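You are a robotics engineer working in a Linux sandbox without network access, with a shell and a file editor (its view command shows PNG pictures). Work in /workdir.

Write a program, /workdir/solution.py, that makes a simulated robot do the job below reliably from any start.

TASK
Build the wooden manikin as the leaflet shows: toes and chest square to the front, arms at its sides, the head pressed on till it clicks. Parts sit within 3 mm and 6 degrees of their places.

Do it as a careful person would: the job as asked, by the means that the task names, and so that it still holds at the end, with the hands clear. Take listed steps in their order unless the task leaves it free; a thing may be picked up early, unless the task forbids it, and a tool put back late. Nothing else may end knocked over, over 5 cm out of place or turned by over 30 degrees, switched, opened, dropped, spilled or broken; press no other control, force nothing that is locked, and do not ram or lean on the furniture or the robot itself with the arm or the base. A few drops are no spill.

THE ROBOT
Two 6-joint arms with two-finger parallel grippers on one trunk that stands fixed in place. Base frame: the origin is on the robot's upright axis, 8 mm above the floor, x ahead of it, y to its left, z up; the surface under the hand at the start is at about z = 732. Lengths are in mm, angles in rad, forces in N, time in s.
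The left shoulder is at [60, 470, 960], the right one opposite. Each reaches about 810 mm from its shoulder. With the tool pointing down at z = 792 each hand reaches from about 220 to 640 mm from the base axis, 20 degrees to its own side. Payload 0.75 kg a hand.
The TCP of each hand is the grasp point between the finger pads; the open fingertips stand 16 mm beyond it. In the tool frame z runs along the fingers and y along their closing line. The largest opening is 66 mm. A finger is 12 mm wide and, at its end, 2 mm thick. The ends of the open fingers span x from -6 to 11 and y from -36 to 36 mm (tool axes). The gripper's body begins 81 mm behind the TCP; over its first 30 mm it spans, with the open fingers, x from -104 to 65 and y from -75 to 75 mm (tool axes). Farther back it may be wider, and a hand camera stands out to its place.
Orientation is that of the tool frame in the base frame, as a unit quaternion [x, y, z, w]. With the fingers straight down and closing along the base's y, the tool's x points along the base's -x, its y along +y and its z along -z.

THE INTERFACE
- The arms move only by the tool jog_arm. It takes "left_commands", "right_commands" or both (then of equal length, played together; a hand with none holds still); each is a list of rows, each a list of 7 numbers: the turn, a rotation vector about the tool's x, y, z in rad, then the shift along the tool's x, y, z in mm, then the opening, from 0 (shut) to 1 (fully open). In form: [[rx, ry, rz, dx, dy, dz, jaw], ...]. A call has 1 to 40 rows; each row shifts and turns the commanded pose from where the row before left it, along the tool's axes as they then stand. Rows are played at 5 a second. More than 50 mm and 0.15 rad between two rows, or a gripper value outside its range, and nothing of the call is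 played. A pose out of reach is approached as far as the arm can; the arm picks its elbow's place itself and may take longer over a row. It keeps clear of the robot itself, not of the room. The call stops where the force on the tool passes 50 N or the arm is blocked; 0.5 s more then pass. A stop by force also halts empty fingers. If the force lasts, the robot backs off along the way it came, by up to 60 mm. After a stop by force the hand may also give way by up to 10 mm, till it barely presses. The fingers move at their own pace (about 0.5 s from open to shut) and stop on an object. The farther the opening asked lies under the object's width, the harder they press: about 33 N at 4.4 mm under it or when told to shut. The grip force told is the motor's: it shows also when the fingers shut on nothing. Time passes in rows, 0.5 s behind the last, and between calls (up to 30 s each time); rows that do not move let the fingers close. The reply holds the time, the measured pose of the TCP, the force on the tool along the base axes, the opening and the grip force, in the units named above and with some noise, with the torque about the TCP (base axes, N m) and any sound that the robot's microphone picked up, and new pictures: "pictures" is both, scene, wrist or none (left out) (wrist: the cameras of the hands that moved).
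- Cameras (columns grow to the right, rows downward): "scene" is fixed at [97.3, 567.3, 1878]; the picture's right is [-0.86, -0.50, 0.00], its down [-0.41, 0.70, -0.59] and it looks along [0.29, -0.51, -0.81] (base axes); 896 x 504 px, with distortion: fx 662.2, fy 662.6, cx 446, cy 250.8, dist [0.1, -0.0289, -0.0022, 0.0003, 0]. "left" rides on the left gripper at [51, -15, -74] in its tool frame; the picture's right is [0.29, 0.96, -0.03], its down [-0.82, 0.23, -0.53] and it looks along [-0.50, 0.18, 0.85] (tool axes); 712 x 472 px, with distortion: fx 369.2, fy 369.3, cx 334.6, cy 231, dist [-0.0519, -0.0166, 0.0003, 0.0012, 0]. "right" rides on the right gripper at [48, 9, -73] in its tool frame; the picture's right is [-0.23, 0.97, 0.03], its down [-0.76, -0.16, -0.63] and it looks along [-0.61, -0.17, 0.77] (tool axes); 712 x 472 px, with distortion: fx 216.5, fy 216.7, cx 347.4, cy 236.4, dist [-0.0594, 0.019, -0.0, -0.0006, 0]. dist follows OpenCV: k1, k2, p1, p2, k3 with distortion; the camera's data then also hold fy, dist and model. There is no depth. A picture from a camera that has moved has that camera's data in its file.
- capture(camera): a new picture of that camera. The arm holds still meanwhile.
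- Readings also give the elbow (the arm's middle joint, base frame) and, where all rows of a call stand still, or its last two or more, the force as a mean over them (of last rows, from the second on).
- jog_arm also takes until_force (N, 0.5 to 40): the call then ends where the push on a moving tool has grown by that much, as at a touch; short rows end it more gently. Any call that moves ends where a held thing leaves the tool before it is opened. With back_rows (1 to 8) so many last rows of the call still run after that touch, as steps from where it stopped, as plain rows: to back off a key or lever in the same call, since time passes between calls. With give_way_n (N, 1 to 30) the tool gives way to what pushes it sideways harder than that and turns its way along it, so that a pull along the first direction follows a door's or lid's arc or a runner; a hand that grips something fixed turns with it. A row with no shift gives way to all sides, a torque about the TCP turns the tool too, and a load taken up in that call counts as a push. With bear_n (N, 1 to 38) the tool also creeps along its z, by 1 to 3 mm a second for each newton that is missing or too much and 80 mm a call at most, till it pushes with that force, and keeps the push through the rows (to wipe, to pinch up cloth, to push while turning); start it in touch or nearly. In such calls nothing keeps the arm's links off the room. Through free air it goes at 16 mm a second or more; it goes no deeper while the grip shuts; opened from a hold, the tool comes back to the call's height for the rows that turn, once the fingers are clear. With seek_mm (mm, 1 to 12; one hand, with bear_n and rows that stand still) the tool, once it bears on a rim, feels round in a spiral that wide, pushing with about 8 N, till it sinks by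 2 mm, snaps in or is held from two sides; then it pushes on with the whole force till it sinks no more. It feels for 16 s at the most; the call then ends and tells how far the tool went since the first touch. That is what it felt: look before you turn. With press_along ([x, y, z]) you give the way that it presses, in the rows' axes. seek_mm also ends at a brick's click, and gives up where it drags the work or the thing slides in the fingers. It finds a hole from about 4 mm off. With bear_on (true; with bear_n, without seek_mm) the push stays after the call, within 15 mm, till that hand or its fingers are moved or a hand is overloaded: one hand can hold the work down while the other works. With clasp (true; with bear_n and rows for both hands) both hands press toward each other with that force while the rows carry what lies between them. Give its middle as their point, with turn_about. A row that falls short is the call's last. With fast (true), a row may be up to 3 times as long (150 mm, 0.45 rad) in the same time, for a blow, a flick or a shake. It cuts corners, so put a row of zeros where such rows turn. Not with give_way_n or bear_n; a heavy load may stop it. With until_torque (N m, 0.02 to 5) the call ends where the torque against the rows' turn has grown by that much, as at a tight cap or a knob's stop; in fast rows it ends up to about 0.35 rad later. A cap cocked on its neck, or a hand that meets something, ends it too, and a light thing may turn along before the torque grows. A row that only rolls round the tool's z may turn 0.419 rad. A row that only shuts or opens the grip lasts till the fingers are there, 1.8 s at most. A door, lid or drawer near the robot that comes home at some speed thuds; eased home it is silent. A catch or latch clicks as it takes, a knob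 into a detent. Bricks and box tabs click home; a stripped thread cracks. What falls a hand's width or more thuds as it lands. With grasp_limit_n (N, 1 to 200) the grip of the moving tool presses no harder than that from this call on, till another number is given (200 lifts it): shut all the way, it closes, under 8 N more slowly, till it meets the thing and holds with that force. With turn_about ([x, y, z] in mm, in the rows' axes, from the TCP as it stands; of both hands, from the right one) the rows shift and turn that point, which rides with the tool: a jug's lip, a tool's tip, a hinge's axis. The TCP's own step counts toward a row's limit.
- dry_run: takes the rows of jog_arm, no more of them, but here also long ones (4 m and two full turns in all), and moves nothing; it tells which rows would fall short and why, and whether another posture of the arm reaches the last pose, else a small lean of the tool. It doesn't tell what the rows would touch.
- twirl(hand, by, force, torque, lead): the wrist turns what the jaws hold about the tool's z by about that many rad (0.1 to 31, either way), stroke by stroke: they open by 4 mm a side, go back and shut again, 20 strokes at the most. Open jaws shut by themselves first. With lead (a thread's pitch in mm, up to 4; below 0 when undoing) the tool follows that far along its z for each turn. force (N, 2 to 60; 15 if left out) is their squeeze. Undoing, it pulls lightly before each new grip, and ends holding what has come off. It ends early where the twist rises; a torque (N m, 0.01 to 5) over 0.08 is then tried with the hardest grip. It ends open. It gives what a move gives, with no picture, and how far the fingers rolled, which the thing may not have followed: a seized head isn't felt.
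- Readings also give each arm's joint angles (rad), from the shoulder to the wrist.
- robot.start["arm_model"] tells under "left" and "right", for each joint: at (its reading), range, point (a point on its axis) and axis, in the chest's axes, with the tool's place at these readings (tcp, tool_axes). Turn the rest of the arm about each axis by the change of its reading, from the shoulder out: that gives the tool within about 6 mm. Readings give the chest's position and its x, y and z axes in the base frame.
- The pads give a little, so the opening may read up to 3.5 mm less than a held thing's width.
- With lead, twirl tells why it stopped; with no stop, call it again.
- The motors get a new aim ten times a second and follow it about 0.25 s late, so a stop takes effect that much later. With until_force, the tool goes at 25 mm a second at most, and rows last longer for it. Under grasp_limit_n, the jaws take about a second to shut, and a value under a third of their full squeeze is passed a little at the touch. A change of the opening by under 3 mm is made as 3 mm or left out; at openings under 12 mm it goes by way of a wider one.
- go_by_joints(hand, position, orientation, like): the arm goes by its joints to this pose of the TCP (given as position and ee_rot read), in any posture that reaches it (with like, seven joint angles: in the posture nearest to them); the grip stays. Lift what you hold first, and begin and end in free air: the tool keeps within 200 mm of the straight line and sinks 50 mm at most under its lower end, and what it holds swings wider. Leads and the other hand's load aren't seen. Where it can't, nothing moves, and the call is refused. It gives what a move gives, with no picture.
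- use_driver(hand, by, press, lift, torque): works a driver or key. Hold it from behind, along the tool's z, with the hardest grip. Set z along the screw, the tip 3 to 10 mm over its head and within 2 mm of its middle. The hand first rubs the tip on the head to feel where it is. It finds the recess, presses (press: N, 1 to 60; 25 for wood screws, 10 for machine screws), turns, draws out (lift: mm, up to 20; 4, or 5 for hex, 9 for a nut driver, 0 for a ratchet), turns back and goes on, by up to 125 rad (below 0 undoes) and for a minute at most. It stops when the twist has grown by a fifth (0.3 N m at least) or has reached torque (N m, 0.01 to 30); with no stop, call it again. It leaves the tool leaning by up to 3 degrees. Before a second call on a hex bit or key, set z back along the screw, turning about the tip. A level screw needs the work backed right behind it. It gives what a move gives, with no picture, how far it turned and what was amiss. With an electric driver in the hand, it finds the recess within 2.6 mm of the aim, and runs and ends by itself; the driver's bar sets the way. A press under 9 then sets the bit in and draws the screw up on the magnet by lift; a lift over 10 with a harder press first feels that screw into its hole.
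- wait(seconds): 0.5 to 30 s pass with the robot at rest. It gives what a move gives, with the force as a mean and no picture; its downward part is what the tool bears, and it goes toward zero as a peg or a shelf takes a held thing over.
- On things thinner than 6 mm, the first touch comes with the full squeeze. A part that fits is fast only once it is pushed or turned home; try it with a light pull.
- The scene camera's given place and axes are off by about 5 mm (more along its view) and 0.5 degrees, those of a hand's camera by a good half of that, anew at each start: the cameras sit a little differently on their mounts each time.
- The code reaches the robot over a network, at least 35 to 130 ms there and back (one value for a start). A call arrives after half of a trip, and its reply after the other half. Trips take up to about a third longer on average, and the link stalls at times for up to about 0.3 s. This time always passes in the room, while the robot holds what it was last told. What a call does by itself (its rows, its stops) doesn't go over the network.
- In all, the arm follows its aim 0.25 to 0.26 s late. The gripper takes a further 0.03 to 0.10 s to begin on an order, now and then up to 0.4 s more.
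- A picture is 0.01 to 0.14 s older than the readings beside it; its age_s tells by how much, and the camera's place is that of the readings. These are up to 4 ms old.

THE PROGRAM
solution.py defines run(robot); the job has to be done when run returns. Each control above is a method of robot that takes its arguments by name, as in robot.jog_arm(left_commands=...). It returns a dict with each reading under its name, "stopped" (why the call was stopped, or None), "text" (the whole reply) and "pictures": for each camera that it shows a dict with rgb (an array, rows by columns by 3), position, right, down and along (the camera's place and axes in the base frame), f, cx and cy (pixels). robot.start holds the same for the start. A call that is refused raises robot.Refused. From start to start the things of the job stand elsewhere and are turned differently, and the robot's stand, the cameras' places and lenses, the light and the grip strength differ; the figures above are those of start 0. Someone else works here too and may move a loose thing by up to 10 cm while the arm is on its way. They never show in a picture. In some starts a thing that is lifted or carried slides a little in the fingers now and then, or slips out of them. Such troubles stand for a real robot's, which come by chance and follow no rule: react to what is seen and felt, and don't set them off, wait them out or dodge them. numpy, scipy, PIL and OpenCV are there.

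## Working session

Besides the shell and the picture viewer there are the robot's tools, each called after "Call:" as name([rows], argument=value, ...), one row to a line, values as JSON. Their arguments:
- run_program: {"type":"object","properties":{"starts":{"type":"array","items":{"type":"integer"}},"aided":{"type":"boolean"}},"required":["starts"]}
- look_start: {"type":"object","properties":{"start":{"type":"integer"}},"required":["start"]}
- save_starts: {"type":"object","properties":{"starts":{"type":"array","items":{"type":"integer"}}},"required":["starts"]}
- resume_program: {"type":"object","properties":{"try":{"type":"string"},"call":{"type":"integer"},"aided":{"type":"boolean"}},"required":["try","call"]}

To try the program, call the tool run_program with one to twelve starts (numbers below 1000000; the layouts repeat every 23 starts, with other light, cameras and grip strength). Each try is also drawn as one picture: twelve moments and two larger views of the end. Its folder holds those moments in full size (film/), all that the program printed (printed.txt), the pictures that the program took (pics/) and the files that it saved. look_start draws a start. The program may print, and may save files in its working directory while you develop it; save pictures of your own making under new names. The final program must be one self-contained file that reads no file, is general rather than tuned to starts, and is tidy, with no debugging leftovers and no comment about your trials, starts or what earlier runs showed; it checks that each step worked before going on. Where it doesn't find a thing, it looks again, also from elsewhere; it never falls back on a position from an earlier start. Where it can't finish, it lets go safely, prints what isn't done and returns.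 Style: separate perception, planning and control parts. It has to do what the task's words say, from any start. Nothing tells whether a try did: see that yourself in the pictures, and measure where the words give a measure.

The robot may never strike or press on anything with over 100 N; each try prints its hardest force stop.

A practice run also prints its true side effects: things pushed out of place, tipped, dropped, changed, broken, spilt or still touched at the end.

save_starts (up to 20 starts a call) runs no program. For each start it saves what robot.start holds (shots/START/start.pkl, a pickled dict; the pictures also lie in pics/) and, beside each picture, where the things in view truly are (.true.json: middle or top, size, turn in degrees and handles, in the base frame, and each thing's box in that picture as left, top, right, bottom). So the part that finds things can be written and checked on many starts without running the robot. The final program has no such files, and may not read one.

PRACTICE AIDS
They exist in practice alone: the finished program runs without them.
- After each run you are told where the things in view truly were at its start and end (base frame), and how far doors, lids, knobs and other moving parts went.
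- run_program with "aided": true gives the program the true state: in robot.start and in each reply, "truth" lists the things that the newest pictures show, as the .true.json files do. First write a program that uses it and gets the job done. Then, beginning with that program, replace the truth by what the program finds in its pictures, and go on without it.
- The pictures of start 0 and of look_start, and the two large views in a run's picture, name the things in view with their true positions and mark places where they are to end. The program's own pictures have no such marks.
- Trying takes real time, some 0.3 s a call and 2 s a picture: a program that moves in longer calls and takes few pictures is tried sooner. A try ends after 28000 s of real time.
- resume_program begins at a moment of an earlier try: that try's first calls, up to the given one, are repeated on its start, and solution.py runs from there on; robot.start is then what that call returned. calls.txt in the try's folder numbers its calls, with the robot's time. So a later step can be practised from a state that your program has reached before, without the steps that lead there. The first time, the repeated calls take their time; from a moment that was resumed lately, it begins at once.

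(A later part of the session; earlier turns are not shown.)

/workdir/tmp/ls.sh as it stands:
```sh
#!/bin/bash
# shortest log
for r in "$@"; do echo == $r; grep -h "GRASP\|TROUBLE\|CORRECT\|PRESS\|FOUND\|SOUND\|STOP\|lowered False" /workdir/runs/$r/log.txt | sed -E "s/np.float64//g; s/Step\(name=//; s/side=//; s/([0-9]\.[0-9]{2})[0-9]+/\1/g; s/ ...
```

```bash
cd /workdir/tmp; cat dev.py | head -80; cat tr.py; cat lt.sh; sed -n 1,200p ../runs/057_start250/log.txt | tail -70
```

```text
import os;os.environ["OPENBLAS_NUM_THREADS"]="1"
import sys,pickle,time,glob,os; sys.path.insert(0,'/workdir/tmp')
from lib import *
import lib
from plot import plot,mont
np.set_printoptions(precision=2,suppress=True,linewidth=170)
def load(name):
    def conv(o):
        if isinstance(o,list): return [conv(a) for a in o]
        if isinstance(o,dict):
            if '__c' in o:
                v=object.__new__(getattr(lib,o['__c']));v.__dict__.update({k:conv(a) for k,a in o.items()})
                if o['__c']=='Chain' and 'foot' not in o: v.foot=np.eye(4)
                if o['__c']=='View': v.other_hand=[(P,fingers(round(w))+PALM,1.5) for P,w in o.get('oh',[])]
                return v
            return {k:conv(v) for k,v in o.items()}
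        return o
    return conv(pickle.load(open(name,'rb')))
def ortho(view,origin,ex,ey,xr,yr,k=4,grid=10,gain=None):
    """picture of the plane through origin spanned by ex (right), ey (up)"""
    X,Y=np.meshgrid(np.arange(xr[0],xr[1],1/k),np.arange(yr[1],yr[0],-1/k))
    px=view.project(origin+X[...,None]*ex+Y[...,None]*ey).astype(np.float32)
    im=cv2.remap(view.rgb[...,::-1].copy(),px[...,0],px[...,1],cv2.INTER_CUBIC)
    if gain: im=(255*(im/255.)**gain).astype(np.uint8)
    if grid:
        o=im.copy()
        for x in np.arange(np.ceil(xr[0]/grid),xr[1]/grid)*grid:
            cv2.line(o,(int((x-xr[0])*k),0),(int((x-xr[0])*k),9999),(255,255,0) if x else (0,0,255))
            if x%(2*grid)==0: cv2.putText(im,f'{x:g}',(int((x-xr[0])*k)+1,10),0,.33,(255,0,0))
        for y in np.arange(np.ceil(yr[0]/grid),yr[1]/grid)*grid:
            cv2.line(o,(0,int((yr[1]-y)*k)),(9999,int((yr[1]-y)*k)),(255,255,0) if y else (0,0,255))
            if y%(2*grid)==0: cv2.putText(im,f'{y:g}',(1,int((yr[1]-y)*k)-1),0,.33,(255,0,0))
        im=cv2.addWeighted(im,.75,o,.25,0)
    return im
def facing(v,c,half=(35,35),k=4,grid=10,up=UP,gain=None):
    a=unit(c-v.eye);ex=unit(np.cross(a,up));return ortho(v,c,ex,np.cross(ex,a),(-half[0],half[0]),(-half[1],half[1]),k,grid,gain)
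def label(im,t): cv2.putText(im,str(t),(2,im.shape[0]-4),0,.4,(0,0,255));return im

def overlay(v,ths,c=None,half=(35,35),k=5,up=UP,gain=None,hide=True):
    c=ths[0].middle if c is None else c
    a=unit(c-v.eye);ex=unit(np.cross(a,up));ey=np.cross(ex,a)
    im=ortho(v,c,ex,ey,(-half[0],half[0]),(-half[1],half[1]),k,0,gain)
    for t in ths:
        p,o=t.shape.outline(apply(inverse(t.pose),v.eye));p=apply(t.pose,p)
        h=hidden(v.eye,p+.7*unit(v.eye-p),v.hands+[(u.pose,u.shape.solids,0) for u in ths if u is not t]) if hide else np.zeros(len(p),bool)
        r=p-v.eye;p=v.eye+r*((c-v.eye)@a/(r@a))[:,None]-c
        for x,y,hh in zip((p@ex+half[0])*k,(half[1]-p@ey)*k,h):
            if not hh and 0<=y<im.shape[0]-1 and 0<=x<im.shape[1]-1: im[int(y):int(y)+2,int(x):int(x)+2]=(255,0,0)
    return im
SURVEYS={0:'020_start0',2:'022_start2',13:'022_start13',14:'022_start14',15:'022_start15',16:'022_start16',20:'022_start20',133:'021_start133',137:'021_start137'}
def survey(s): return load(f'/workdir/runs/{SURVEYS[s]}/survey.pkl')
def true_things(s,b):
    from truth import things
    TT=things(s%23);T=[t for t in TT if 'board' in t['name']][0];B=b.pose@inverse(shift(np.array(T['centre'])-UP*T['size'][2]/2)@spin(T['yaw']*DEG))
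    return [(t['name'].replace('manikin ','').split()[0],apply(B,np.array(t['centre'])),t['yaw'],t['tilt']) for t in TT if 'centre' in t and 'yaw' in t]
def boxc(t): c=t.shape.corners;return apply(t.pose,(c.min(0)+c.max(0))/2)
cv2.setNumThreads(1)

def _vs(s,d):
    s.__dict__.update(d)
    if 'png' in d: s.rgb=cv2.imdecode(d['png'],1);s.other_hand=[(p,[Solid(c) for c in so],m) for p,so,m in d['oh']]
View.__setstate__=_vs
def pk(run,name): return pickle.load(open(f'/workdir/runs/{run}/{name}'+('' if name.endswith('.pkl') else '.pkl'),'rb'))
def getfit(run,n):
    d,before,ids,others,reaches=pk(run,f'fit{n}');return d,before,[pk(run,i) for i in ids],others,reaches
def grid(rows,name='/workdir/tmp/m1.png'):
    rows=[np.hstack(r) for r in rows];w=max(r.shape[1] for r in rows);cv2.imwrite(name,np.vstack([np.pad(r,((0,0),(0,w-r.shape[1]),(0,0))) for r in rows]))
def trace(run):
    f=open(f'/workdir/runs/{run}/trace.pkl','rb');T=[]
    try:
        while 1: T.append(pickle.load(f))
    except EOFError: return T

def _scs(s,d):
    s.__dict__.update(d)
    if 'fixed' in d and 'leaflet' not in d:
        m=over_board(s.board,s.fixed,3);s.leaflet=s.fixed[~m];s.fittings=apply(inverse(s.board.pose),s.fixed[m])
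Scene.__setstate__=_scs
from dev import *
for t in trace(sys.argv[1]):
    if int(sys.argv[2])<=t[0]<=int(sys.argv[3]): print(t[0],f'{t[1]:.1f}','/'.join(t[3][1:4]),t[4][0],t[5],'' if t[6] is None else ((t[6]-t[5])*1e3).round().astype(int),t[8].round().astype(int),t[10],t[11][:3,3].round().astype(int))
#!/bin/bash
# only the unusual lines
/workdir/tmp/ls.sh "$@" | grep -v " push\|FOUND\|PRESS\|snap\|c[0-9]\.[0-9] w[0-9.]* -> '" | cut -c1-105
 385   fit 29 locate_on_seat lrr thigh s0.70 n254 r[-0.3 -0.5 -1.3] d[ 0.1 -0.1 -0.1] plinth s0.75 n770 r[ 0.2  0.  -0. ] d[ 0.  -0.  -0.1]
 385 PLACED thigh -1 h0.7 a0.1 turn-0.0 tilt0.6 822s 
 385 CHECKPOINT 699.80 822s cpu 100s
 388 GRASP thigh right cost 1.7 w21.8 at [ 547. -245.  790.] dir [ 0.13  0.48 -0.87] -> Step(name='thigh', side=1)
 395   fit 30 reach rr thigh s0.74 n223 r[-0.1 -0.  -2.5] d[-0.5  0.2  0.4]
 399   fit 31 reach rrr thigh s0.73 n340 r[-0.3  0.1  0.1] d[ 0.2 -0.2 -0.2]
 402  closed 20.50 err [1.52 0.6  1.28]
 405   fit 32 has_slipped r thigh s0.75 n95 r[ 0.1  0.7 -0.1] d[ 0.1 -0.1  0. ]
 417   fit 33 locate_held rll thigh s0.81 n249 r[ 0.2  0.8 -0.4] d[ 0.1  0.2 -0. ]
 417   fit 34 locate_on_seat rll plinth s0.70 n305 r[ 0.   0.  -0.3] d[-0.  -0.   0.1]
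 417   fit 35 locate_on_seat rll thigh s0.81 n249 r[-0.  -0.1  1.3] d[ 0.1  0.1 -0. ] plinth s0.71 n306 r[ 0.1 -0.1  0. ] d[ 0.  -0.1  0.1]
 417  measured h87.2 a1.0 turn0.0 tilt0.8 rise 75.85
 424  aimed h78.0 a0.9 turn-0.0 tilt0.3
 431  lowered True h4.4 a0.3 turn-0.0 tilt0.2 [0.5 1.3 2. ]
 433   fit 36 has_slipped r thigh s0.58 n87 r[-1.1  0.   0.1] d[ 0.1 -1.   0.1]
 434  lowered True h0.7 a0.3 turn0.0 tilt0.2 [1.7 0.6 2.3]
 446   fit 37 locate_on_seat rll plinth s0.72 n564 r[0.  0.  0.4] d[ 0.1  0.  -0. ]
 446   fit 38 locate_on_seat rll thigh s0.68 n296 r[-0.1 -0.2  0.2] d[ 0.6 -0.7 -0.2] plinth s0.72 n565 r[-0.1 -0.1  0. ] d[ 0.1  0.  -0. ]
 446 PLACED thigh 1 h0.5 a1.0 turn-0.0 tilt0.5 922s 
 446 CHECKPOINT 805.70 922s cpu 103s
 449 GRASP hip left cost 5.6 w30.7 at [384. 236. 771.] dir [ 0.74  0.22 -0.64] -> Step(name='hip', side=0)
 457   fit 39 reach ll hip s0.74 n354 r[-0.5  0.2  1.1] d[-0.5 -0.2  0.2]
 461   fit 40 reach lll hip s0.73 n512 r[ 0.   0.1 -0.5] d[0.2 0.  0. ]
 465  closed 29.00 err [-0.97 -0.6  -0.47]
 468   fit 41 has_slipped l hip s0.78 n114 r[ 0.6 -0.9 -0.3] d[ 1.   1.4 -0.2]
 480   fit 42 locate_held lrr hip s0.75 n402 r[-0.3  0.1 -1.1] d[ 0.8 -0.9 -0.1]
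 480   fit 43 locate_on_seat lrr plinth s0.82 n490 r[ 0.   0.  -0.1] d[-0.2  0.2 -0.1]
 480   fit 44 locate_on_seat lrr hip s0.73 n401 r[ 0.1 -0.   0.3] d[0.  0.  0.4] plinth s0.81 n494 r[ 0.  -0.1  0. ] d[ 0.1 -0.6 -0.2]
 480  measured h27.0 a1.5 turn-0.7 tilt0.2 rise 16.16
 483  aimed h20.3 a0.4 turn-0.0 tilt0.6
 488  lowered True h4.0 a0.8 turn0.1 tilt0.2 [-4.6  2.5  0.8]
 490   fit 45 has_slipped l hip s0.82 n114 r[-1.4 -0.1 -0.1] d[-0.1 -0.9 -0.5]
 497  lowered True h0.9 a0.5 turn0.0 tilt0.2 [ 0.4 -0.5  6. ]
 509   fit 46 locate_on_seat lrr plinth s0.81 n318 r[ 0.   0.  -0.5] d[0.1 0.2 0.1]
 509   fit 47 locate_on_seat lrr hip s0.68 n482 r[ 0.3 -0.2  1.4] d[ 0.1  0.3 -0.4] plinth s0.81 n316 r[-0.2 -0.3 -0. ] d[-0.  0.  0.]
 509 PLACED hip 0 h0.3 a1.2 turn1.9 tilt0.1 1022s 
 509 CHECKPOINT 912.40 1022s cpu 106s
 512 GRASP waist left cost 8.2 w22.1 at [355. 155. 752.] dir [ 0.51 -0.02 -0.86] -> Step(name='waist', side=0)
 519   fit 48 reach ll waist s0.85 n140 r[ 0.6 -0.1 -0.6] d[-0.2 -0.2  0.2]
 523   fit 49 reach lll waist s0.87 n200 r[0.2 0.1 0.1] d[0.1 0.  0.1]
 532 TROUBLE the fingers closed to 0 mm on the waist, which is 22 mm wide fetch grasp
 591   fit 50 take_stock llllllllrrrrrrrrr board s0.72 n1503 r[-0. -0. -0.] d[-0.1  0.1  0. ]
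 591 FOUND waist0.82 arm0.71 arm0.67 chest0.67 head0.58
 591 CHECKPOINT 1049.90 1115s cpu 110s
 591 GRASP waist left cost 8.5 w22.1 at [355. 156. 752.] dir [ 0.51 -0.02 -0.86] -> Step(name='waist', side=0)
 598   fit 51 reach ll waist s0.86 n140 r[ 0.  -0.2 -1.9] d[-0.3 -0.7  0.3]
 602   fit 52 reach lll waist s0.86 n195 r[-0.1 -0.1 -0.1] d[0.1 0.1 0. ]
 611 TROUBLE the fingers closed to 0 mm on the waist, which is 22 mm wide fetch grasp
 673   fit 53 take_stock lllllllllrrrrrrrrr board s0.67 n2031 r[0. 0. 0.] d[-0.  -0.1  0. ]
 673 FOUND waist0.80 arm0.69 arm0.68 chest0.69 head0.57
 673 CHECKPOINT 1188.30 1205s cpu 113s
 673 GRASP waist left cost 8.5 w22.1 at [355. 155. 752.] dir [ 0.51 -0.05 -0.86] -> Step(name='waist', side=0)
 680   fit 54 reach ll waist s0.85 n140 r[ 0.3 -0.  -1.1] d[-0.3 -0.8  0.5]
 684   fit 55 reach lll waist s0.85 n200 r[ 0.1 -0.  -0.2] d[ 0.2  0.2 -0.1]
 693 TROUBLE the fingers closed to 0 mm on the waist, which is 22 mm wide fetch grasp
 752   fit 56 take_stock llllllllrrrrrrrrr board s0.69 n1899 r[0. 0. 0.] d[0.1 0.  0. ]
 752 FOUND waist0.83 arm0.70 arm0.68 chest0.67 head0.56
 752 CHECKPOINT 1320.50 1289s cpu 117s
 752 GRASP waist left cost 7.7 w22.1 at [355. 155. 752.] dir [ 0.52  0.01 -0.86] -> Step(name='waist', side=0)
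 759   fit 57 reach ll waist s0.83 n140 r[0.4 0.1 0.6] d[-0.4 -0.4  0.2]
 763   fit 58 reach lll waist s0.85 n200 r[0.1 0.  0.2] d[ 0.2  0.2 -0.2]
 772 TROUBLE the fingers closed to 0 mm on the waist, which is 22 mm wide fetch grasp
 831   fit 59 take_stock llllllllrrrrrrrrr board s0.69 n1979 r[-0. -0. -0.] d[-0.2 -0.1  0. ]
 831 FOUND waist0.81 arm0.70 arm0.69 chest0.71 head0.58
 831 CHECKPOINT 1450.50 1373s cpu 120s
 831 GRASP waist left cost 9.4 w22.1 at [355. 155. 752.] dir [ 0.51 -0.09 -0.86] -> Step(name='waist', side=0)
 838   fit 60 reach ll waist s0.85 n140 r[0.2 0.  1.7] d[-0.3 -0.2  0.5]
 842   fit 61 reach lll waist s0.87 n200 r[ 0.1 -0.   0. ] d[0.2 0.1 0. ]
 851 TROUBLE the fingers closed to 0 mm on the waist, which is 22 mm wide fetch grasp
 857 END 1398s
```

```bash
cd /workdir; cat src/42_grips.py
```

```text
# ======================================================================================
# Planning: grips and seats
# ======================================================================================

PLAY = 10.0                     # how much wider than a part the fingers open
WIDE = 36.0                     # a wider grip lies along an oval part, which then tends to twist out of it
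ROUGH = 6.0                     # how far off a place that was seen from afar may be
CROWN, CROWN_GAP = 42.0, 5.0    # the height at which fingers bear on the head, and how far over it they come in
ASTRIDE = 12.5                  # how far they are open then
NO_WAY_YET = 80.0               # the cost of the rest of a way that is not known yet
APPROACH, HOVER = 45.0, 22.0    # the straight ways along the fingers and over a seat or its pin

# Where each thing may be pinched: the point, the headings from which the hand may come, and how
# much less this pinch is liked.
ALONG_X, ALONG_Y, ALL_ROUND = full_turn(2), full_turn(2) + np.pi / 2, full_turn(24)
PINCHES = {
    "plinth": [((0, 0, 70), ALONG_Y, 0), ((0, 0, 121), ALONG_Y, 0)],
    "shin": [((0, 0, 40), ALL_ROUND, 0), ((0, 0, 49), ALL_ROUND, 1.5), ((0, 0, 30), ALL_ROUND, 1.5), ((0, -20, 4), ALL_ROUND, 5)],
    "thigh": [((0, 0, 46), ALL_ROUND, 0), ((0, 0, 33), ALL_ROUND, 1.5), ((0, 0, 52), ALL_ROUND + np.pi / 24, 3)],
    "hip": [((0, 0, 10), ALONG_X, 0), ((0, 0, 10), ALL_ROUND, 1.5), ((0, 0, 17), ALL_ROUND, 3), ((0, 0, 50), full_turn(12), 12)],
    "waist": [((0, 0, 8.5), ALL_ROUND, 0)],
    "chest": [((0, 0, 38), ALL_ROUND, 0), ((0, 0, 13), ALL_ROUND, 4)],
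    "arm": [((12.6, 0, -7), ALL_ROUND, 0), ((0, 0, 7.25), ALL_ROUND, 3), ((13.6, 0, -22), ALL_ROUND, 2), ((16.1, 0, -57), ALL_ROUND, 3)],
    "head": [((0, 0, 30), ALL_ROUND, 0)],
}


@dataclass(frozen=True)
class Step:
    """A step of the leaflet: the part, and the figure's side (+1 or -1) where there are two."""
    name: str
    side: int = 0


HIP, CHEST, HEAD = Step("hip"), Step("chest"), Step("head")
STEPS = [Step("shin", 1), Step("shin", -1), Step("thigh", 1), Step("thigh", -1), HIP, Step("waist"), CHEST,
         Step("arm", 1), Step("arm", -1), HEAD]


@dataclass
class Seat:
    """A place for a thing: a point of its owner, over which the owner's pin rises so far.

    The ways are the attitudes that the thing may have there, against the heading of the front.
    """
    owner: Thing
    point: tuple
    ways: np.ndarray
    front: Thing
    rise: float = 0.0
    step: Step = None

    @property
    def halt(self):
        """The height down to which a part slides freely."""
        return 9.0 if self.step == HEAD else 4.0

    def frame(self, height=0.0):
        return shift(apply(self.owner.at(*self.point), UP * height)) @ spin(heading(self.front.pose))

    def perches(self, name, count):
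        """Poses, so many all round, in which a part of that name may sit on the pin."""
        if name in ROUND_PARTS:
            return np.array([self.frame(height) for height in (0, 4, 8)])
        return self.frame() @ spin(full_turn(count)) @ (HANGING if name == "arm" else np.eye(4))

    def nearest(self, part, height=0.0):
        """The allowed pose, at a height over the seat, that asks the least turn of the part."""
        poses, turn = self.frame(height) @ self.ways, part.pose[:3, :3]
        if part.name not in ROUND_PARTS:
            return poses[np.sum(poses[:, :3, :3] * turn, axis=(1, 2)).argmax()]
        pose = poses[np.argmax(poses[:, :3, 2] @ turn[:, 2])]
        return pose_of(swing(turn[:, 2], pose[:3, 2]) @ turn, pose[:3, 3])

    def offset(self, part):
        """How far a part is over the seat and beside its pin, and how far it is turned and tilted."""
        height = part.pose[2, 3] - self.nearest(part)[2, 3]
        twist = twist_between(self.nearest(part, height), part.pose)
        return Offset(height, length(twist[3:]), twist[2], length(twist[:2]))

    def holds(self, part, play=2.5):
        """Whether the seat's pin is in the part's bore, as far as a measurement with that play tells."""
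        offset = self.offset(part)
        depth = self.rise - offset.height
        return 5.5 - play < depth < self.rise + 1.5 + play and offset.aside < max(play, min(0.4 * depth, 4.5)) and abs(part.pose[2, 2]) > 0.95


Offset = namedtuple("Offset", "height aside turn tilt")


def seat_for(scene, step):
    legs, trunk = ("plinth", "shin", "thigh", "hip"), ("hip", "waist", "chest", "head")
    if step.name in legs:
        owner, x, top = scene.plinth, step.side * LEG_SPREAD, ROD_TOP
        z = sum(HEIGHT[name] for name in legs[:legs.index(step.name)])
    elif step.name in trunk:
        owner, x, top = scene.built[HIP], 0, SPINE_TOP
        z = sum(HEIGHT[name] for name in trunk[:trunk.index(step.name)])
    else:
        owner, z, top = scene.built[CHEST], SHOULDER_SEAT, SHOULDER_TOP
        x = step.side * SHOULDER_SPREAD * np.sign(owner.pose[:3, 0] @ scene.plinth.pose[:3, 0])
    turns = {"shin": [0], "arm": [np.arccos(step.side)], "hip": ALONG_X, "chest": ALONG_X}.get(step.name, ALL_ROUND)
    return Seat(owner, (x, 0, z), spin(turns), scene.plinth, (top - z) * owner.scale, step)


def open_seats(scene):
    """The seats that the leaflet fills next."""
    steps = [step for step in STEPS if step not in scene.built]
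    return [seat_for(scene, step) for step in steps if step.name == steps[0].name]


def post_seats(scene):
    board = scene.board
    return [Seat(board, (*post, POST_SEAT), spin(ALL_ROUND), board, (POST_TOP - POST_SEAT) * board.scale) for post in POSTS]


def lowered(arm):
    """The attitude of a held part as it is, lowered till it or a finger meets the plane z = 0."""
    lowest = min(apply(arm.pose, solid.corners)[:, 2].min() for solid in arm.front)
    return pose_of(arm.held.pose[:3, :3], UP * (arm.held.pose[2, 3] - lowest))


def waiting_seats(scene, part, attitudes, chance):
    """Free places on the board and its posts, near the robot, where a part can wait for a new grip."""
    board, taken, rated = scene.board, cKDTree(scene.obstacles(without=part)[:, :2]), []
    corners = thinned(part.shape.skin, 8.0)
    for attitude in itertools.islice(itertools.cycle(attitudes), 2000):
        seat = Seat(board, (*chance.uniform(-1, 1, 2) * BOARD[:2], BOARD[2]), spin(chance.uniform(0, 2 * np.pi, 1)) @ attitude, board)
        points = apply(seat.frame() @ seat.ways[0], corners)
        gap = taken.query(points[:, :2])[0].min()
        if gap > 10:
            rated.append((0.1 * points[:, 0].mean() - min(gap, 30), seat))
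    posts = [seat for seat in post_seats(scene) if part.name == "arm"
             and not any(seat.holds(other, ROUGH) for other in scene.loose if other is not part)]
    return ([replace(seat, ways=way[None]) for seat in posts for way in seat.ways]
            + [seat for _, seat in sorted(rated, key=first)[:80]])


def depth_on_board(board, points):
    return (np.multiply(BOARD[:2], board.scale) - np.abs(apply(inverse(board.pose), points)[..., :2])).min(axis=-1)


def plinth_seat(scene):
    """A spot near the plinth where it stands level and well inside the board's edge."""
    board, plinth = scene.board, scene.plinth
    spots = map_points(2.0, 0, (-46, 47), (-46, 47)).reshape(-1, 3)
    spots = spots[length(spots) < 43] + [*plinth.pose[:2, 3], board.at(0, 0, BOARD[2])[2, 3]]
    obstacles = scene.obstacles(without=plinth)
    obstacles = obstacles[np.abs(obstacles[:, 2] - spots[0, 2] - 20) < 17]
    gap = cKDTree(obstacles[:, :2]).query(spots[:, :2])[0] - 62 * plinth.scale
    cost = 30 / depth_on_board(board, spots).clip(0.1, 50) + 15 / gap.clip(0.1, 25) + 0.005 * length(spots - plinth.pose[:3, 3])
    return Seat(board, apply(inverse(board.pose), spots[cost.argmin()]) / board.scale,
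                spin([heading(plinth.pose) - heading(board.pose)]), board)


def stands_firm(scene, margin):
    """Whether the plinth is level, with its middle inside the board's edge by the margin or as far as can be."""
    now, best = depth_on_board(scene.board, np.array([scene.plinth.pose, plinth_seat(scene).frame()])[:, :3, 3])
    return angle_between(scene.plinth.pose[:3, 2], UP) < 2 * DEG and now > min(margin, 0.6 * best)


Grips = namedtuple("Grips", "holds widths costs")


@functools.lru_cache(maxsize=None)
def grips_for(name, scale):
    """The ways to hold a thing: tool poses in its frame, widths and costs.

    A grip counts if both fingers first meet the thing near the pinch, about opposite each other.
    """
    found, skin = [], np.concatenate([solid.skin(1.2) for solid in kit_shape(name, scale).solids])
    widest, depths, axes = (18, (5, 12.5), SPLAY) if name == "arm" else (50, (10.5,) if name == "head" else (5, 11), np.eye(4))
    rolls = np.add.outer(ALONG_X, [0, -0.3, 0.3] if name == "head" else [0]).ravel()
    for point, headings, cost in PINCHES[name]:
        for azimuth, pitch, roll, depth in itertools.product(headings, np.arange(-70, 91, 10) * DEG, rolls, depths):
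            hold = shift(np.multiply(point, scale)) @ axes @ pointing(azimuth, pitch, roll) @ shift([-4, 0, -depth])
            points = apply(inverse(hold), skin)
            between = points[between_fingers(points)]
            low, high = between[:, 1].min(), between[:, 1].max()
            touches = np.array([between[np.abs(between[:, 1] - y) < 0.25].mean(axis=0) for y in (low, high)])
            slant = angle_between(touches[1] - touches[0], [0, 1, 0])
            if length(touches[:, ::2] - [4, depth]).max() < 11 and slant < 0.5 and points[:, 2].min() > -65 and high - low < widest * scale:
                found.append((hold @ shift([0, (low + high) / 2, 0]), high - low,
                              cost + 0.15 * (depth - 5) + 60 * slant ** 2 + 8 * abs(wrap(roll, np.pi)) + 1.3 * max((high - low) / scale - WIDE, 0)))
    return Grips(*map(np.array, zip(*found)))


def cheapest(bounds, cost_of):
    """The least cost and its index, asking only for those costs that their lower bounds leave open."""
    best = np.inf, 0
    for index in np.argsort(bounds):
        if not bounds[index] < best[0]:
            break
        best = min(best, (cost_of(index), index))
    return best


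def crowding(seat, tools):
    """The cost of fingers that, setting the head on its seat, rise into the way of a hand on its crown."""
    edges, _, back = FINGER_SECTIONS[1]
    rise = np.max([tools[:, 2] @ (x, 0, back, 1) for x in edges], axis=0) - seat.frame(CROWN * seat.owner.scale)[2, 3]
    return np.where(rise < 8, 1.2 * np.maximum(rise + 4, 0), np.inf)


class Station:
    """Rates how well an arm can take or leave a thing in one of some poses, with each grip.

    The empty hand moves along its fingers there, and the full one straight up or down.
    """
    least_gap, joint_margin = 0.7, 0.035

    def __init__(self, arm, room, grips, poses, lift, seat=None):
        self.arm, self.room, self.grips, self.lift, self.seat, self.known = arm, room, grips, lift, seat, {}
        self.tools = poses @ grips.holds[:, None]
        self.strains = np.full(self.tools.shape[:2], np.inf)
        corners = np.concatenate([solid.corners for solid in fingers(10) + hand_back(arm.mount)])
        self.unrated = (self.tools[..., 2, :3] @ corners.T).min(axis=-1) + self.tools[..., 2, 3] > room.floor(poses[0, :3, 3]) - 11

    def bounds(self, wanted):
        """The least strain with each of the wanted grips."""
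        fresh = self.unrated & wanted[:, None]
        paths = self.paths(self.tools[fresh])
        smooth = np.abs(np.diff(paths, axis=1)).max(axis=(1, 2)) < 0.4
        strains = strain(self.arm, paths, self.joint_margin) + 0.3 * np.fmax(self.arm.chain.load(paths) - 6.5, 0) ** 2
        if self.seat and self.seat.step == HEAD:
            strains += crowding(self.seat, self.tools[fresh])[:, None]
        self.strains[fresh], self.unrated[fresh] = np.where(smooth, strains.max(axis=1), np.inf), False
        return self.strains.min(axis=1)

    def paths(self, tools):
        lifts = shift(np.linspace(0 * UP, self.lift * UP, 2 + int(self.lift / 30)))
        return self.arm.chain.solve(np.concatenate([tools[:, None] @ shift(np.outer([1, 0.6, 0.3], -UP * APPROACH)),
                                                    lifts @ tools[:, None]], axis=1))

    def tightness(self, tool, width):
        key = (*tool[:3, :3].round(2).ravel(), *tool[:3, 3].round(), round(width))
            gap = self.room.arm_gaps(self.arm, self.paths(tool[None])[0], fingers(round(width + PLAY)), self.least_gap).min()
            self.known[key] = np.inf if gap < self.least_gap else max(12 / (1 + gap) - 1, 0)

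    def best(self, grip):
        """The cost and the tool's pose for a grip."""
        tools, strains, width = self.tools[grip], self.strains[grip], self.grips.widths[grip]
        cost, way = cheapest(strains, lambda way: strains[way] + self.tightness(tools[way], width))
        return cost, tools[way]

    def choice(self):
        """A mixed choice of good grips, with their costs."""
        costs = self.grips.costs
        order = costs + self.bounds(costs < np.inf) + np.random.default_rng(0).uniform(0, 25, len(costs))
        rated = ((grip, costs[grip] + self.best(grip)[0]) for grip in np.argsort(order)[:np.isfinite(order).sum()])
        return dict(itertools.islice((entry for entry in rated if entry[1] < np.inf), 24))

    def cost_with(self, other, grip):
        cost = self.best(grip)[0]
        return cost + other.best(grip)[0] if cost < np.inf else cost

    def move(self, part, grip, cost, seat):
        return Move(cost, part, self.arm, inverse(part.pose) @ self.tools[grip, 0], self.grips.widths[grip], self.lift, seat)


def seat_stations(rooms, grips, seats):
    return [Station(arm, room, grips, seat.frame() @ seat.ways, seat.rise + HOVER, seat) for seat in seats for arm, room in rooms.items()]


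@dataclass
class Move:
    """A way for an arm to take a thing, lift it and bring it to a seat."""
    cost: float
    part: Thing
    arm: "Arm"
    hold: np.ndarray
    width: float
    lift: float
    seat: Seat


def best_move(part, sources, targets):
    moves = []
    for source, target in itertools.product(sources, targets):
        if source.arm is target.arm:
            costs = source.grips.costs
            bounds = costs + source.bounds(costs < np.inf)
            cost, grip = cheapest(bounds + target.bounds(bounds < np.inf), lambda grip: costs[grip] + source.cost_with(target, grip))
            moves.append(source.move(part, grip, cost, target.seat))
    return min(moves, key=lambda move: move.cost, default=sources[0].move(part, 0, np.inf, None))


def lift_for(part):
    return 35.0 if part.name == "arm" else 25.0


def part_stations(rooms, part, lift):
    if part.name in ROUND_PARTS:
        part.pose = part.pose @ spin(np.arctan2(-part.pose[2, 1], -part.pose[2, 0]))
    return [Station(arm, room, grips_for(part.name, part.scale), part.pose[None], lift) for arm, room in rooms.items()]


def plan_meeting(room, giver, hold, width, targets, gap):
    """The cost and the posture at which an arm best offers its part to the other arm, with a gap between the hands."""
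    count, chance = 1500, np.random.default_rng(0)
    tools = pose_of(Rotation.random(count, chance).as_matrix(), chance.uniform([300, -150, 1000], [500, 150, 1150], (count, 3)))
    postures = giver.chain.solve(tools)
    easy = np.flatnonzero(strain(giver, postures) < 3)
    easy = easy[room.arm_gaps(giver, postures[easy], [block((-90, 90), (-90, 90), (-80, 90))]) > 25]
    best = np.inf, None
    for target in targets:
        for grip, cost in target.choice.items() if target.arm is not giver else ():
            taker = Station(target.arm, room, Grips(*(column[[grip]] for column in target.grips)), tools[easy] @ inverse(hold), 0.0)
            taker.bounds(np.array([True]))
            costs = cost + taker.strains[0] + strain(giver, postures[easy])
            way = costs.argmin()
            if costs[way] < best[0]:
                taker.room, taker.least_gap = room.beside(giver, postures[easy[way]], width), gap
                cost = costs[way] + 3 * taker.tightness(taker.tools[0, way], taker.grips.widths[0])
                best = min(best, (cost, postures[easy[way]]), key=first)
    return best


def cost_onward(part, seat, rooms, targets):
    """The cost of the move from a waiting place to one of the targets."""
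    left_alone = replace(seat, ways=seat.ways @ HANGING) if seat.rise else seat
    return best_move(part, seat_stations(rooms, targets[0].grips, [left_alone]), targets).cost


def plan_move(scene, part, seats, rooms, chance):
    """The first move that brings a part towards one of the seats, with the cost of the whole way.

    Where no grip suits both ends well, the part is to be handed over (the move then has no seat),
    or put down where it can be gripped anew, which is liked less each time.
    """
    grips = grips_for(part.name, part.scale)
    sources, targets = part_stations(rooms, part, lift_for(part)), seat_stations(rooms, grips, seats)
    best = best_move(part, sources, targets)
    if best.cost < 14 or part is scene.plinth:
        return best
    room = Room(scene.obstacles(without=part), scene.floor)
    for source in sources:
        for grip, cost in list(source.choice.items())[:12]:
            if cost + 6 < best.cost:
                cost += 4 + plan_meeting(room, source.arm, grips.holds[grip], grips.widths[grip], targets, 4.0)[0]
                best = min(best, source.move(part, grip, cost, None), key=lambda one: one.cost)
    for seat in waiting_seats(scene, part, resting_poses(part.name, part.scale), chance):
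        move = best_move(part, sources, seat_stations(rooms, grips, [seat]))
        move.cost += (4 if seat.ways[0, 2, 2] > 0.98 else 9) + min(part.fetched, 4) * chance.uniform(3, 8)
        if move.cost + 2 < best.cost:
            move.cost += min(cost_onward(part, seat, rooms, targets), NO_WAY_YET + seat.rise)
            best = min(best, move, key=lambda one: one.cost)
    return best


def stepping_stones(scene, part, seats, rooms, chance):
    """Waiting places from which one move brings a part to one of the seats."""
    targets = seat_stations(rooms, grips_for(part.name, part.scale), seats)
    rated = [(cost_onward(part, seat, rooms, targets), seat)
             for seat in waiting_seats(scene, part, resting_poses(part.name, part.scale), chance)]
    return [seat for cost, seat in sorted(rated, key=first)[:6] if cost < np.inf]


def plan_odd_grip(part, rooms, chance):
    """A grip somewhat askew of the usual ones, only to get a part out of a tight corner."""
    holds, widths, costs = (np.repeat(column, 12, axis=0) for column in grips_for(part.name, part.scale))
    turns = chance.normal(0, 0.15, (len(holds), 3))
    skew = length(turns[:, ::2])
    grips = Grips(holds @ shift(PAD) @ pose_of(Rotation.from_rotvec(turns).as_matrix()) @ shift(-PAD), widths + 8 * skew, costs + 60 * skew ** 2)
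    stations = [Station(arm, room, grips, part.pose[None], lift_for(part)) for arm, room in rooms.items()]
    return best_move(part, stations, stations)


def plan_clearing(scene, part, rooms, away_from, chance):
    """A move that takes a part out of the way to another one."""
    seats = [seat for seat in waiting_seats(scene, part, resting_poses(part.name, part.scale), chance)
             if length(seat.frame()[:3, 3] - away_from.middle) > 180]
    return best_move(part, part_stations(rooms, part, lift_for(part)), seat_stations(rooms, grips_for(part.name, part.scale), seats))


def plan_turn(part, seat, rooms):
    """A grip with which a part that is on its pin can be set straight."""
    grips, goal = grips_for(part.name, part.scale), seat.nearest(part)[None]
    return best_move(part, part_stations(rooms, part, 2.0), [Station(arm, room, grips, goal, 2.0, seat) for arm, room in rooms.items()])


def plan_twist(part, rooms):
    """A steep pinch on a hanging arm's ball that spares its limb, with the tool's axis through the ball."""
    ball, *limb = part.shape.solids
    aside, pitch, roll = combinations_of(np.arange(-7, 8, 7) * DEG, np.arange(70, 106, 7) * DEG, ALONG_X)
    holds = shift(ball.middle) @ pose_of(about(0, aside)) @ pointing(np.pi, pitch, roll) @ shift([-1, 0, -10])
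    skin = np.concatenate([solid.skin(1.2) for solid in limb])
    holds = holds[[np.abs(points[between_fingers(points), 1]).max(initial=0) < 6.8 * part.scale for points in apply(inverse(holds), skin)]]
    wide, shut = ([Station(arm, room, Grips(holds, np.full(len(holds), width), 20 * (1 + holds[:, 2, 2])), part.pose[None], 0.0)
                   for arm, room in rooms.items()] for width in 14.7 * part.scale - np.array([0, PLAY]))
    return best_move(part, wide, shut)


def plan_press(scene, head, arms):
    """A pose in which the ends or the sides of a free hand's fingers lie level, just over the head's crown.

    A hand that holds the head sinks with it, while all else comes nearer.
    """
    ledges = [(90 * DEG, 0, (4, 0, 15.5)), (22 * DEG, np.pi, (-5, 0, 7)), (13.5 * DEG, 0, (11.5, 0, 7))]
    holds = np.concatenate([pointing(full_turn(48), pitch, roll) @ shift(np.negative(point)) for pitch, roll, point in ledges])
    room, crown = Room(scene.obstacles(without=head) + 11 * UP, scene.floor), head.at(0, 0, CROWN)[:3, 3]
    rooms = {arm: room.beside(other, other.q, other.width - PLAY) for arm, other in (arms, arms[::-1]) if not arm.held}
    wide, narrow = ([Station(arm, rooms[arm], Grips(holds, np.full(len(holds), width - PLAY), np.zeros(len(holds))), shift([crown + UP * gap]), 0.0)
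                     for arm in rooms] for width, gap in ((45.0, CROWN_GAP), (ASTRIDE, 0.0)))
    return best_move(head, wide, narrow)


def plan_delivery(arm, room, seats):
    """The seat that suits the grip which an arm has on its part best, and the tool's pose there."""
    grips = Grips((inverse(arm.held.pose) @ arm.pose)[None], [arm.width], None)
    options = []
    for station in seat_stations({arm: room}, grips, seats):
        station.least_gap, station.joint_margin = -0.6, 0.01
        station.bounds(np.array([True]))
        options.append((*station.best(0), station.seat))
    cost, tool, seat = min(options, key=first, default=(np.inf, None, None))
    return (seat, tool) if cost < np.inf else None
```

```bash
cd /workdir/tmp; python3 tr.py 057_start250 512 535; sed -n 520,533p ../runs/057_start250/calls.txt | cut -c1-300; cat ../src/22_manikin.py
```

```text
512 918.8 set_jaw/rest/fetch l [-0.25 -0.46  1.96 -0.    1.47 -0.  ] [  0 -14  -3   0   1   2] [ 2 -1  2] 66.0 [ 302  410 1078]
513 923.8 follow/travel/go l [-1.19  0.59  1.8   0.7   0.96 -2.27] [ -3  -7 -12   7   0  -1] [-1  5  1] 66.0 [313 133 788]
514 924.9 look_at/reach/grasp l [-1.19  0.59  1.8   0.7   0.95 -2.27] [ -3  -8 -11   6   1   1] [-2  4  2] 66.0 [313 133 788]
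516 926.2 set_jaw/reach/grasp l [-1.19  0.59  1.8   0.71  0.95 -2.27] [ -2  -8 -12   4   2   1] [-2  4  2] 32.0 [313 133 788]
517 929.6 follow/travel/go l [-1.1   0.4   2.11  0.98  0.56  1.14] [  5 -36   2   1  -4   9] [ 2 -4 -3] 32.0 [322 155 800]
518 930.7 reach/grasp/fetch l [-1.1   0.4   2.11  0.98  0.56  1.14] [  5 -36   1  -1  -4   9] [ 2 -4 -2] 32.0 [322 155 800]
520 932.8 follow/slide/reach l [-1.1   0.4   2.11  0.98  0.55  1.14] [ 15  41 -28  44 -17 -15] [-4  5  2] 32.0 [324 155 799]
521 935.6 follow/slide/reach l [-1.1   0.4   2.11  1.    0.55  1.12] [ 36  84 -47  70 -36 -27] [-2  2  2] 32.0 [325 153 798]
522 936.7 reach/grasp/fetch l [-1.1   0.4   2.11  1.    0.55  1.12] [ 36  84 -47  70 -36 -27] [-2  2  2] 32.0 [325 153 798]
524 941.6 follow/slide/reach l [-1.1   0.4   2.11  1.    0.55  1.11] [ 49 119 -65 102 -44 -43] [-2  4  1] 32.0 [325 153 798]
525 942.4 follow/settle/reach l [-1.1   0.4   2.11  1.    0.55  1.11] [ 53 124 -57 110 -56 -51] [-2  4  2] 32.0 [325 153 798]
526 943.2 follow/settle/reach l [-1.1   0.4   2.11  1.    0.55  1.11] [ 53 124 -57 110 -56 -51] [-2  3  1] 32.0 [325 153 798]
527 944.0 follow/settle/reach l [-1.1   0.4   2.11  1.    0.55  1.11] [ 53 124 -57 110 -56 -51] [-2  4  1] 32.0 [325 153 798]
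528 944.7 follow/settle/reach l [-1.1   0.4   2.11  1.    0.55  1.11] [ 53 124 -57 110 -56 -51] [-2  4  1] 32.0 [325 153 798]
529 945.5 follow/settle/reach l [-1.1   0.4   2.11  1.    0.55  1.11] [ 53 124 -57 110 -56 -51] [-2  4  1] 32.0 [325 153 798]
530 946.3 follow/settle/reach l [-1.1   0.4   2.11  1.    0.55  1.11] [ 53 124 -57 110 -56 -51] [-2  4  1] 32.0 [325 153 798]
531 947.1 follow/settle/reach l [-1.1   0.4   2.11  1.    0.55  1.11] [ 53 124 -57 110 -56 -51] [-2  4  2] 32.0 [325 153 798]
532 948.9 set_jaw/grasp/fetch l [-1.09  0.4   2.1   0.99  0.55  1.12] [ 49 123 -54 114 -56 -54] [-2  2  1] 0.0 [326 153 798]
533 951.0 work/run/run l [-1.09  0.4   2.1   0.99  0.55  1.12] [ 49 123 -54 114 -56 -54] [-1  2  2] 0.0 [326 153 798]
534 952.1 set_jaw/withdraw/recover l [-1.09  0.41  2.1   1.    0.55  1.11] [ 49 123 -54 107 -56 -45] [-1  2  2] 9.9 [327 153 799]
535 956.4 follow/travel/go l [-0.23 -0.56  1.92 -0.03  1.59 -0.01] [ -22   68   28   27 -113    3] [ 1  0 -4] 9.9 [ 273  416 1109]
520 932.8 s jog_arm
521 935.6 s jog_arm
522 936.7 s wait
523 936.8 s capture
524 941.6 s jog_arm
525 942.4 s jog_arm
526 943.2 s jog_arm
527 944.0 s jog_arm
528 944.7 s jog_arm
529 945.5 s jog_arm
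530 946.3 s jog_arm
531 947.1 s jog_arm
532 948.9 s jog_arm
533 951.0 s wait
# The kit at its usual size. A part's frame lies at the lower mouth of its bore, with z along the
# bore and the figure's front towards -y.
HEIGHT = {"plinth": 17.3, "shin": 56.0, "thigh": 58.0, "hip": 32.7, "waist": 14.85, "chest": 48.0, "arm": 14.5}
WEIGHT = {"plinth": 7.0}        # in N; the other parts are too light to matter
ROD_TOP, LEG_SPREAD, SPINE_TOP = 147.0, 11.65, 107.5
SHOULDER_SPREAD, SHOULDER_SEAT, SHOULDER_TOP = 29.5, 28.5, 45.0
BOARD = (250.0, 135.0, 10.0)
POSTS, POST_SEAT, POST_TOP = [(-215, 90), (180, 70)], 120.0, 136.0
PEGS = [(-60, 60), (40, 60), (105, 50), (-162, 40), (-138, 40), (-190, -70), (-120, -70), (120, -70), (190, -70)]
LABEL = [(x, y, HEIGHT["plinth"]) for x, y in ((-20.5, -35), (20.5, -35), (20.5, -48.5), (-20.5, -48.5))]
INSTEP = [(x, y, 6.9) for x, y in ((6, -5), (7.3, -21.5), (4, -30.6), (-4, -30.6), (-7.3, -21.5), (-6, -5))]
ROUND_PARTS = ("thigh", "waist", "head")
SPLAY = pose_of(about(1, -4 * DEG))                         # how an arm's limb slants away from its bore
HANGING = pose_of(about(1, 3.8 * DEG), [-0.5, 0, 0.3])      # how an arm leans on its pin


def pin(low, high, x=0.0, y=0.0):
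    return turned({low: 1.8, high - 2: 1.8, high: 0.9}, x, y, sides=12)


def kit_solids():
    disc = turned({0: 62, 12.5: 62, HEIGHT["plinth"]: 55}, sides=32)
    foot = [(x, y, height) for x, y, z in INSTEP for height in (0, z)]
    limb = (turned({-82: 2.5, -81: 3.3, -56: 5.4, -49.3: 4, -45.5: 5, -42: 3.8, -40: 4.7, -7: 6.1, 7: 5.3, 11: 2.3}, sides=16)
            + turned({-101.4: 1.6, -92: 5.4, -86: 5.2, -82: 3.6}, oval=0.53, sides=16))
    slant = shift([12.1, 0, 0]) @ SPLAY
    return {
        "board": ([block((-BOARD[0], BOARD[0]), (-BOARD[1], BOARD[1]), (-1, BOARD[2] - 1))]
                  + [turned({BOARD[2]: 3.5, POST_SEAT: 3.5}, x, y, sides=12)[0] for x, y in POSTS]),
        "disc": disc,
        "plinth": disc + pin(17, ROD_TOP, LEG_SPREAD) + pin(17, ROD_TOP, -LEG_SPREAD),
        "shin": turned({0: 7.3, 7: 7.3, 13: 5.4, 40: 8.2, 56: 6.3})[::-1] + [Solid(np.array(foot))],
        "thigh": turned({0: 4.5, 2: 6.5, 5: 7.5, 8: 7, 10.4: 6, 10.5: 7.4, 46: 10.6, 58: 8})[::-1],
        "hip": turned({0: 13.3, 8: 14.9, 20: 13.3, 31.5: 9.8, 32.7: 8}, oval=1.6) + pin(32, SPINE_TOP),
        "waist": turned({0: 7.5, 3: 9.8, 7.4: 10.75, 11.85: 9.8, 14.85: 7.5}),
        "chest": (turned({0: 9.3, 30: 13.3, 40: 14, 45: 11.3, 48: 5.3}, oval=1.5) + [block((-33, 33), (-4, 4), (26, SHOULDER_SEAT))]
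                  + pin(28, SHOULDER_TOP, SHOULDER_SPREAD) + pin(28, SHOULDER_TOP, -SHOULDER_SPREAD)),
        "arm": turned({0: 4.9, 3.7: 7.1, 7.25: 7.35, 10.5: 7, 14.5: 4.5}) + [solid.moved(slant) for solid in limb],
        "head": turned({0: 5.6, 9: 5.6, 15: 9.3, 25: 12, 32: 12.8, 38: 10.5, 42: 6.5, 44: 2})[::-1],
    }


KIT = kit_solids()


@functools.lru_cache(maxsize=None)
def kit_shape(name, scale):
    marks = np.zeros((0, 2, 3))
    if name == "plinth":
        marks = loop(LABEL, 10)
    elif name in HEIGHT and name != "hip":
        marks = loop(about(2, full_turn(12)) @ [2.4, 0, HEIGHT[name]], 1)
    if name == "shin":
        marks = np.concatenate([marks, loop(INSTEP, 4)])
    return Shape([Solid(solid.corners * scale) for solid in KIT[name]], marks * [[scale], [1]],
                 12.0 if name == "board" else 2.0)


@functools.lru_cache(maxsize=None)
def resting_poses(name, scale):
    """The ways in which a part can rest on the plane z = 0, with its weight over the origin."""
    shape = kit_shape(name, scale)
    hull, weight = Solid(shape.corners), shape.filling.mean(axis=0)
    heights = -(hull.normals @ weight + hull.levels)
    steady = hull.distance(weight + hull.normals * heights[:, None]) < 0.02
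    downs = [-UP] * (name != "arm")
    for down in hull.normals[steady & (heights < 30)][np.argsort(heights[steady & (heights < 30)])]:
        if name in ROUND_PARTS:
            down = np.array([length(down[:2]), 0, -abs(down[2]) if name == "waist" else down[2]])
        if all(angle_between(down, other) > 0.5 for other in downs):
            downs.append(down)
    turns = [swing(down + [1e-6, 0, 0], -UP) for down in downs]
    return [pose_of(turn, [*-(turn @ weight)[:2], -(shape.corners @ turn[2]).min()]) for turn in turns]


@dataclass(eq=False)
class Thing:
    """A thing of the kit, where it is and how often it has been fetched.

    So many points of its outline were last in sight, and the pictures bore out such a share of them.
    """
    name: str
    scale: float
    pose: np.ndarray
    support: float = 0.0
    in_sight: int = 0
    fetched: int = 0

    @property
    def shape(self):
        return kit_shape(self.name, self.scale)

    @property
    def middle(self):
        return apply(self.pose, self.shape.solids[0].middle)

    def at(self, *point):
        """The thing's frame, moved to a point that is given at the kit's usual size."""
        return self.pose @ shift(np.multiply(point, self.scale))

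    def adjust(self, change):
        pivot = shift(self.middle)
        self.pose = (nudged(pivot, change[:6]) @ inverse(pivot) @ self.pose
                     @ shift(-change[6] * self.shape.solids[0].middle))
        self.scale *= 1 + change[6]
```

```bash
cd /workdir/tmp; cat sf.py; python3 sf.py 057_start250 49 h=40 k=4
```

```text
from dev import *
# sf.py run n1 n2 ... [h=half] [k=zoom] [raw=1]
o=dict(a.split('=') for a in sys.argv if '=' in a);h=float(o.get('h',45));k=float(o.get('k',3.4));rows=[]
for n in [a for a in sys.argv[2:] if '=' not in a]:
    d,b,V,others,_=getfit(sys.argv[1],n);T=list(d)
    rows.append([cv2.resize(v.rgb[...,::-1],(400,265),interpolation=cv2.INTER_AREA) if 'raw' in o else label(overlay(v,T,c=T[0].middle+UP*float(o.get('z',0)),half=(h,h),k=k),f'{n} {v.side} {length(v.eye-T[0].middle):.0f}') for v in V])
grid(rows)
```

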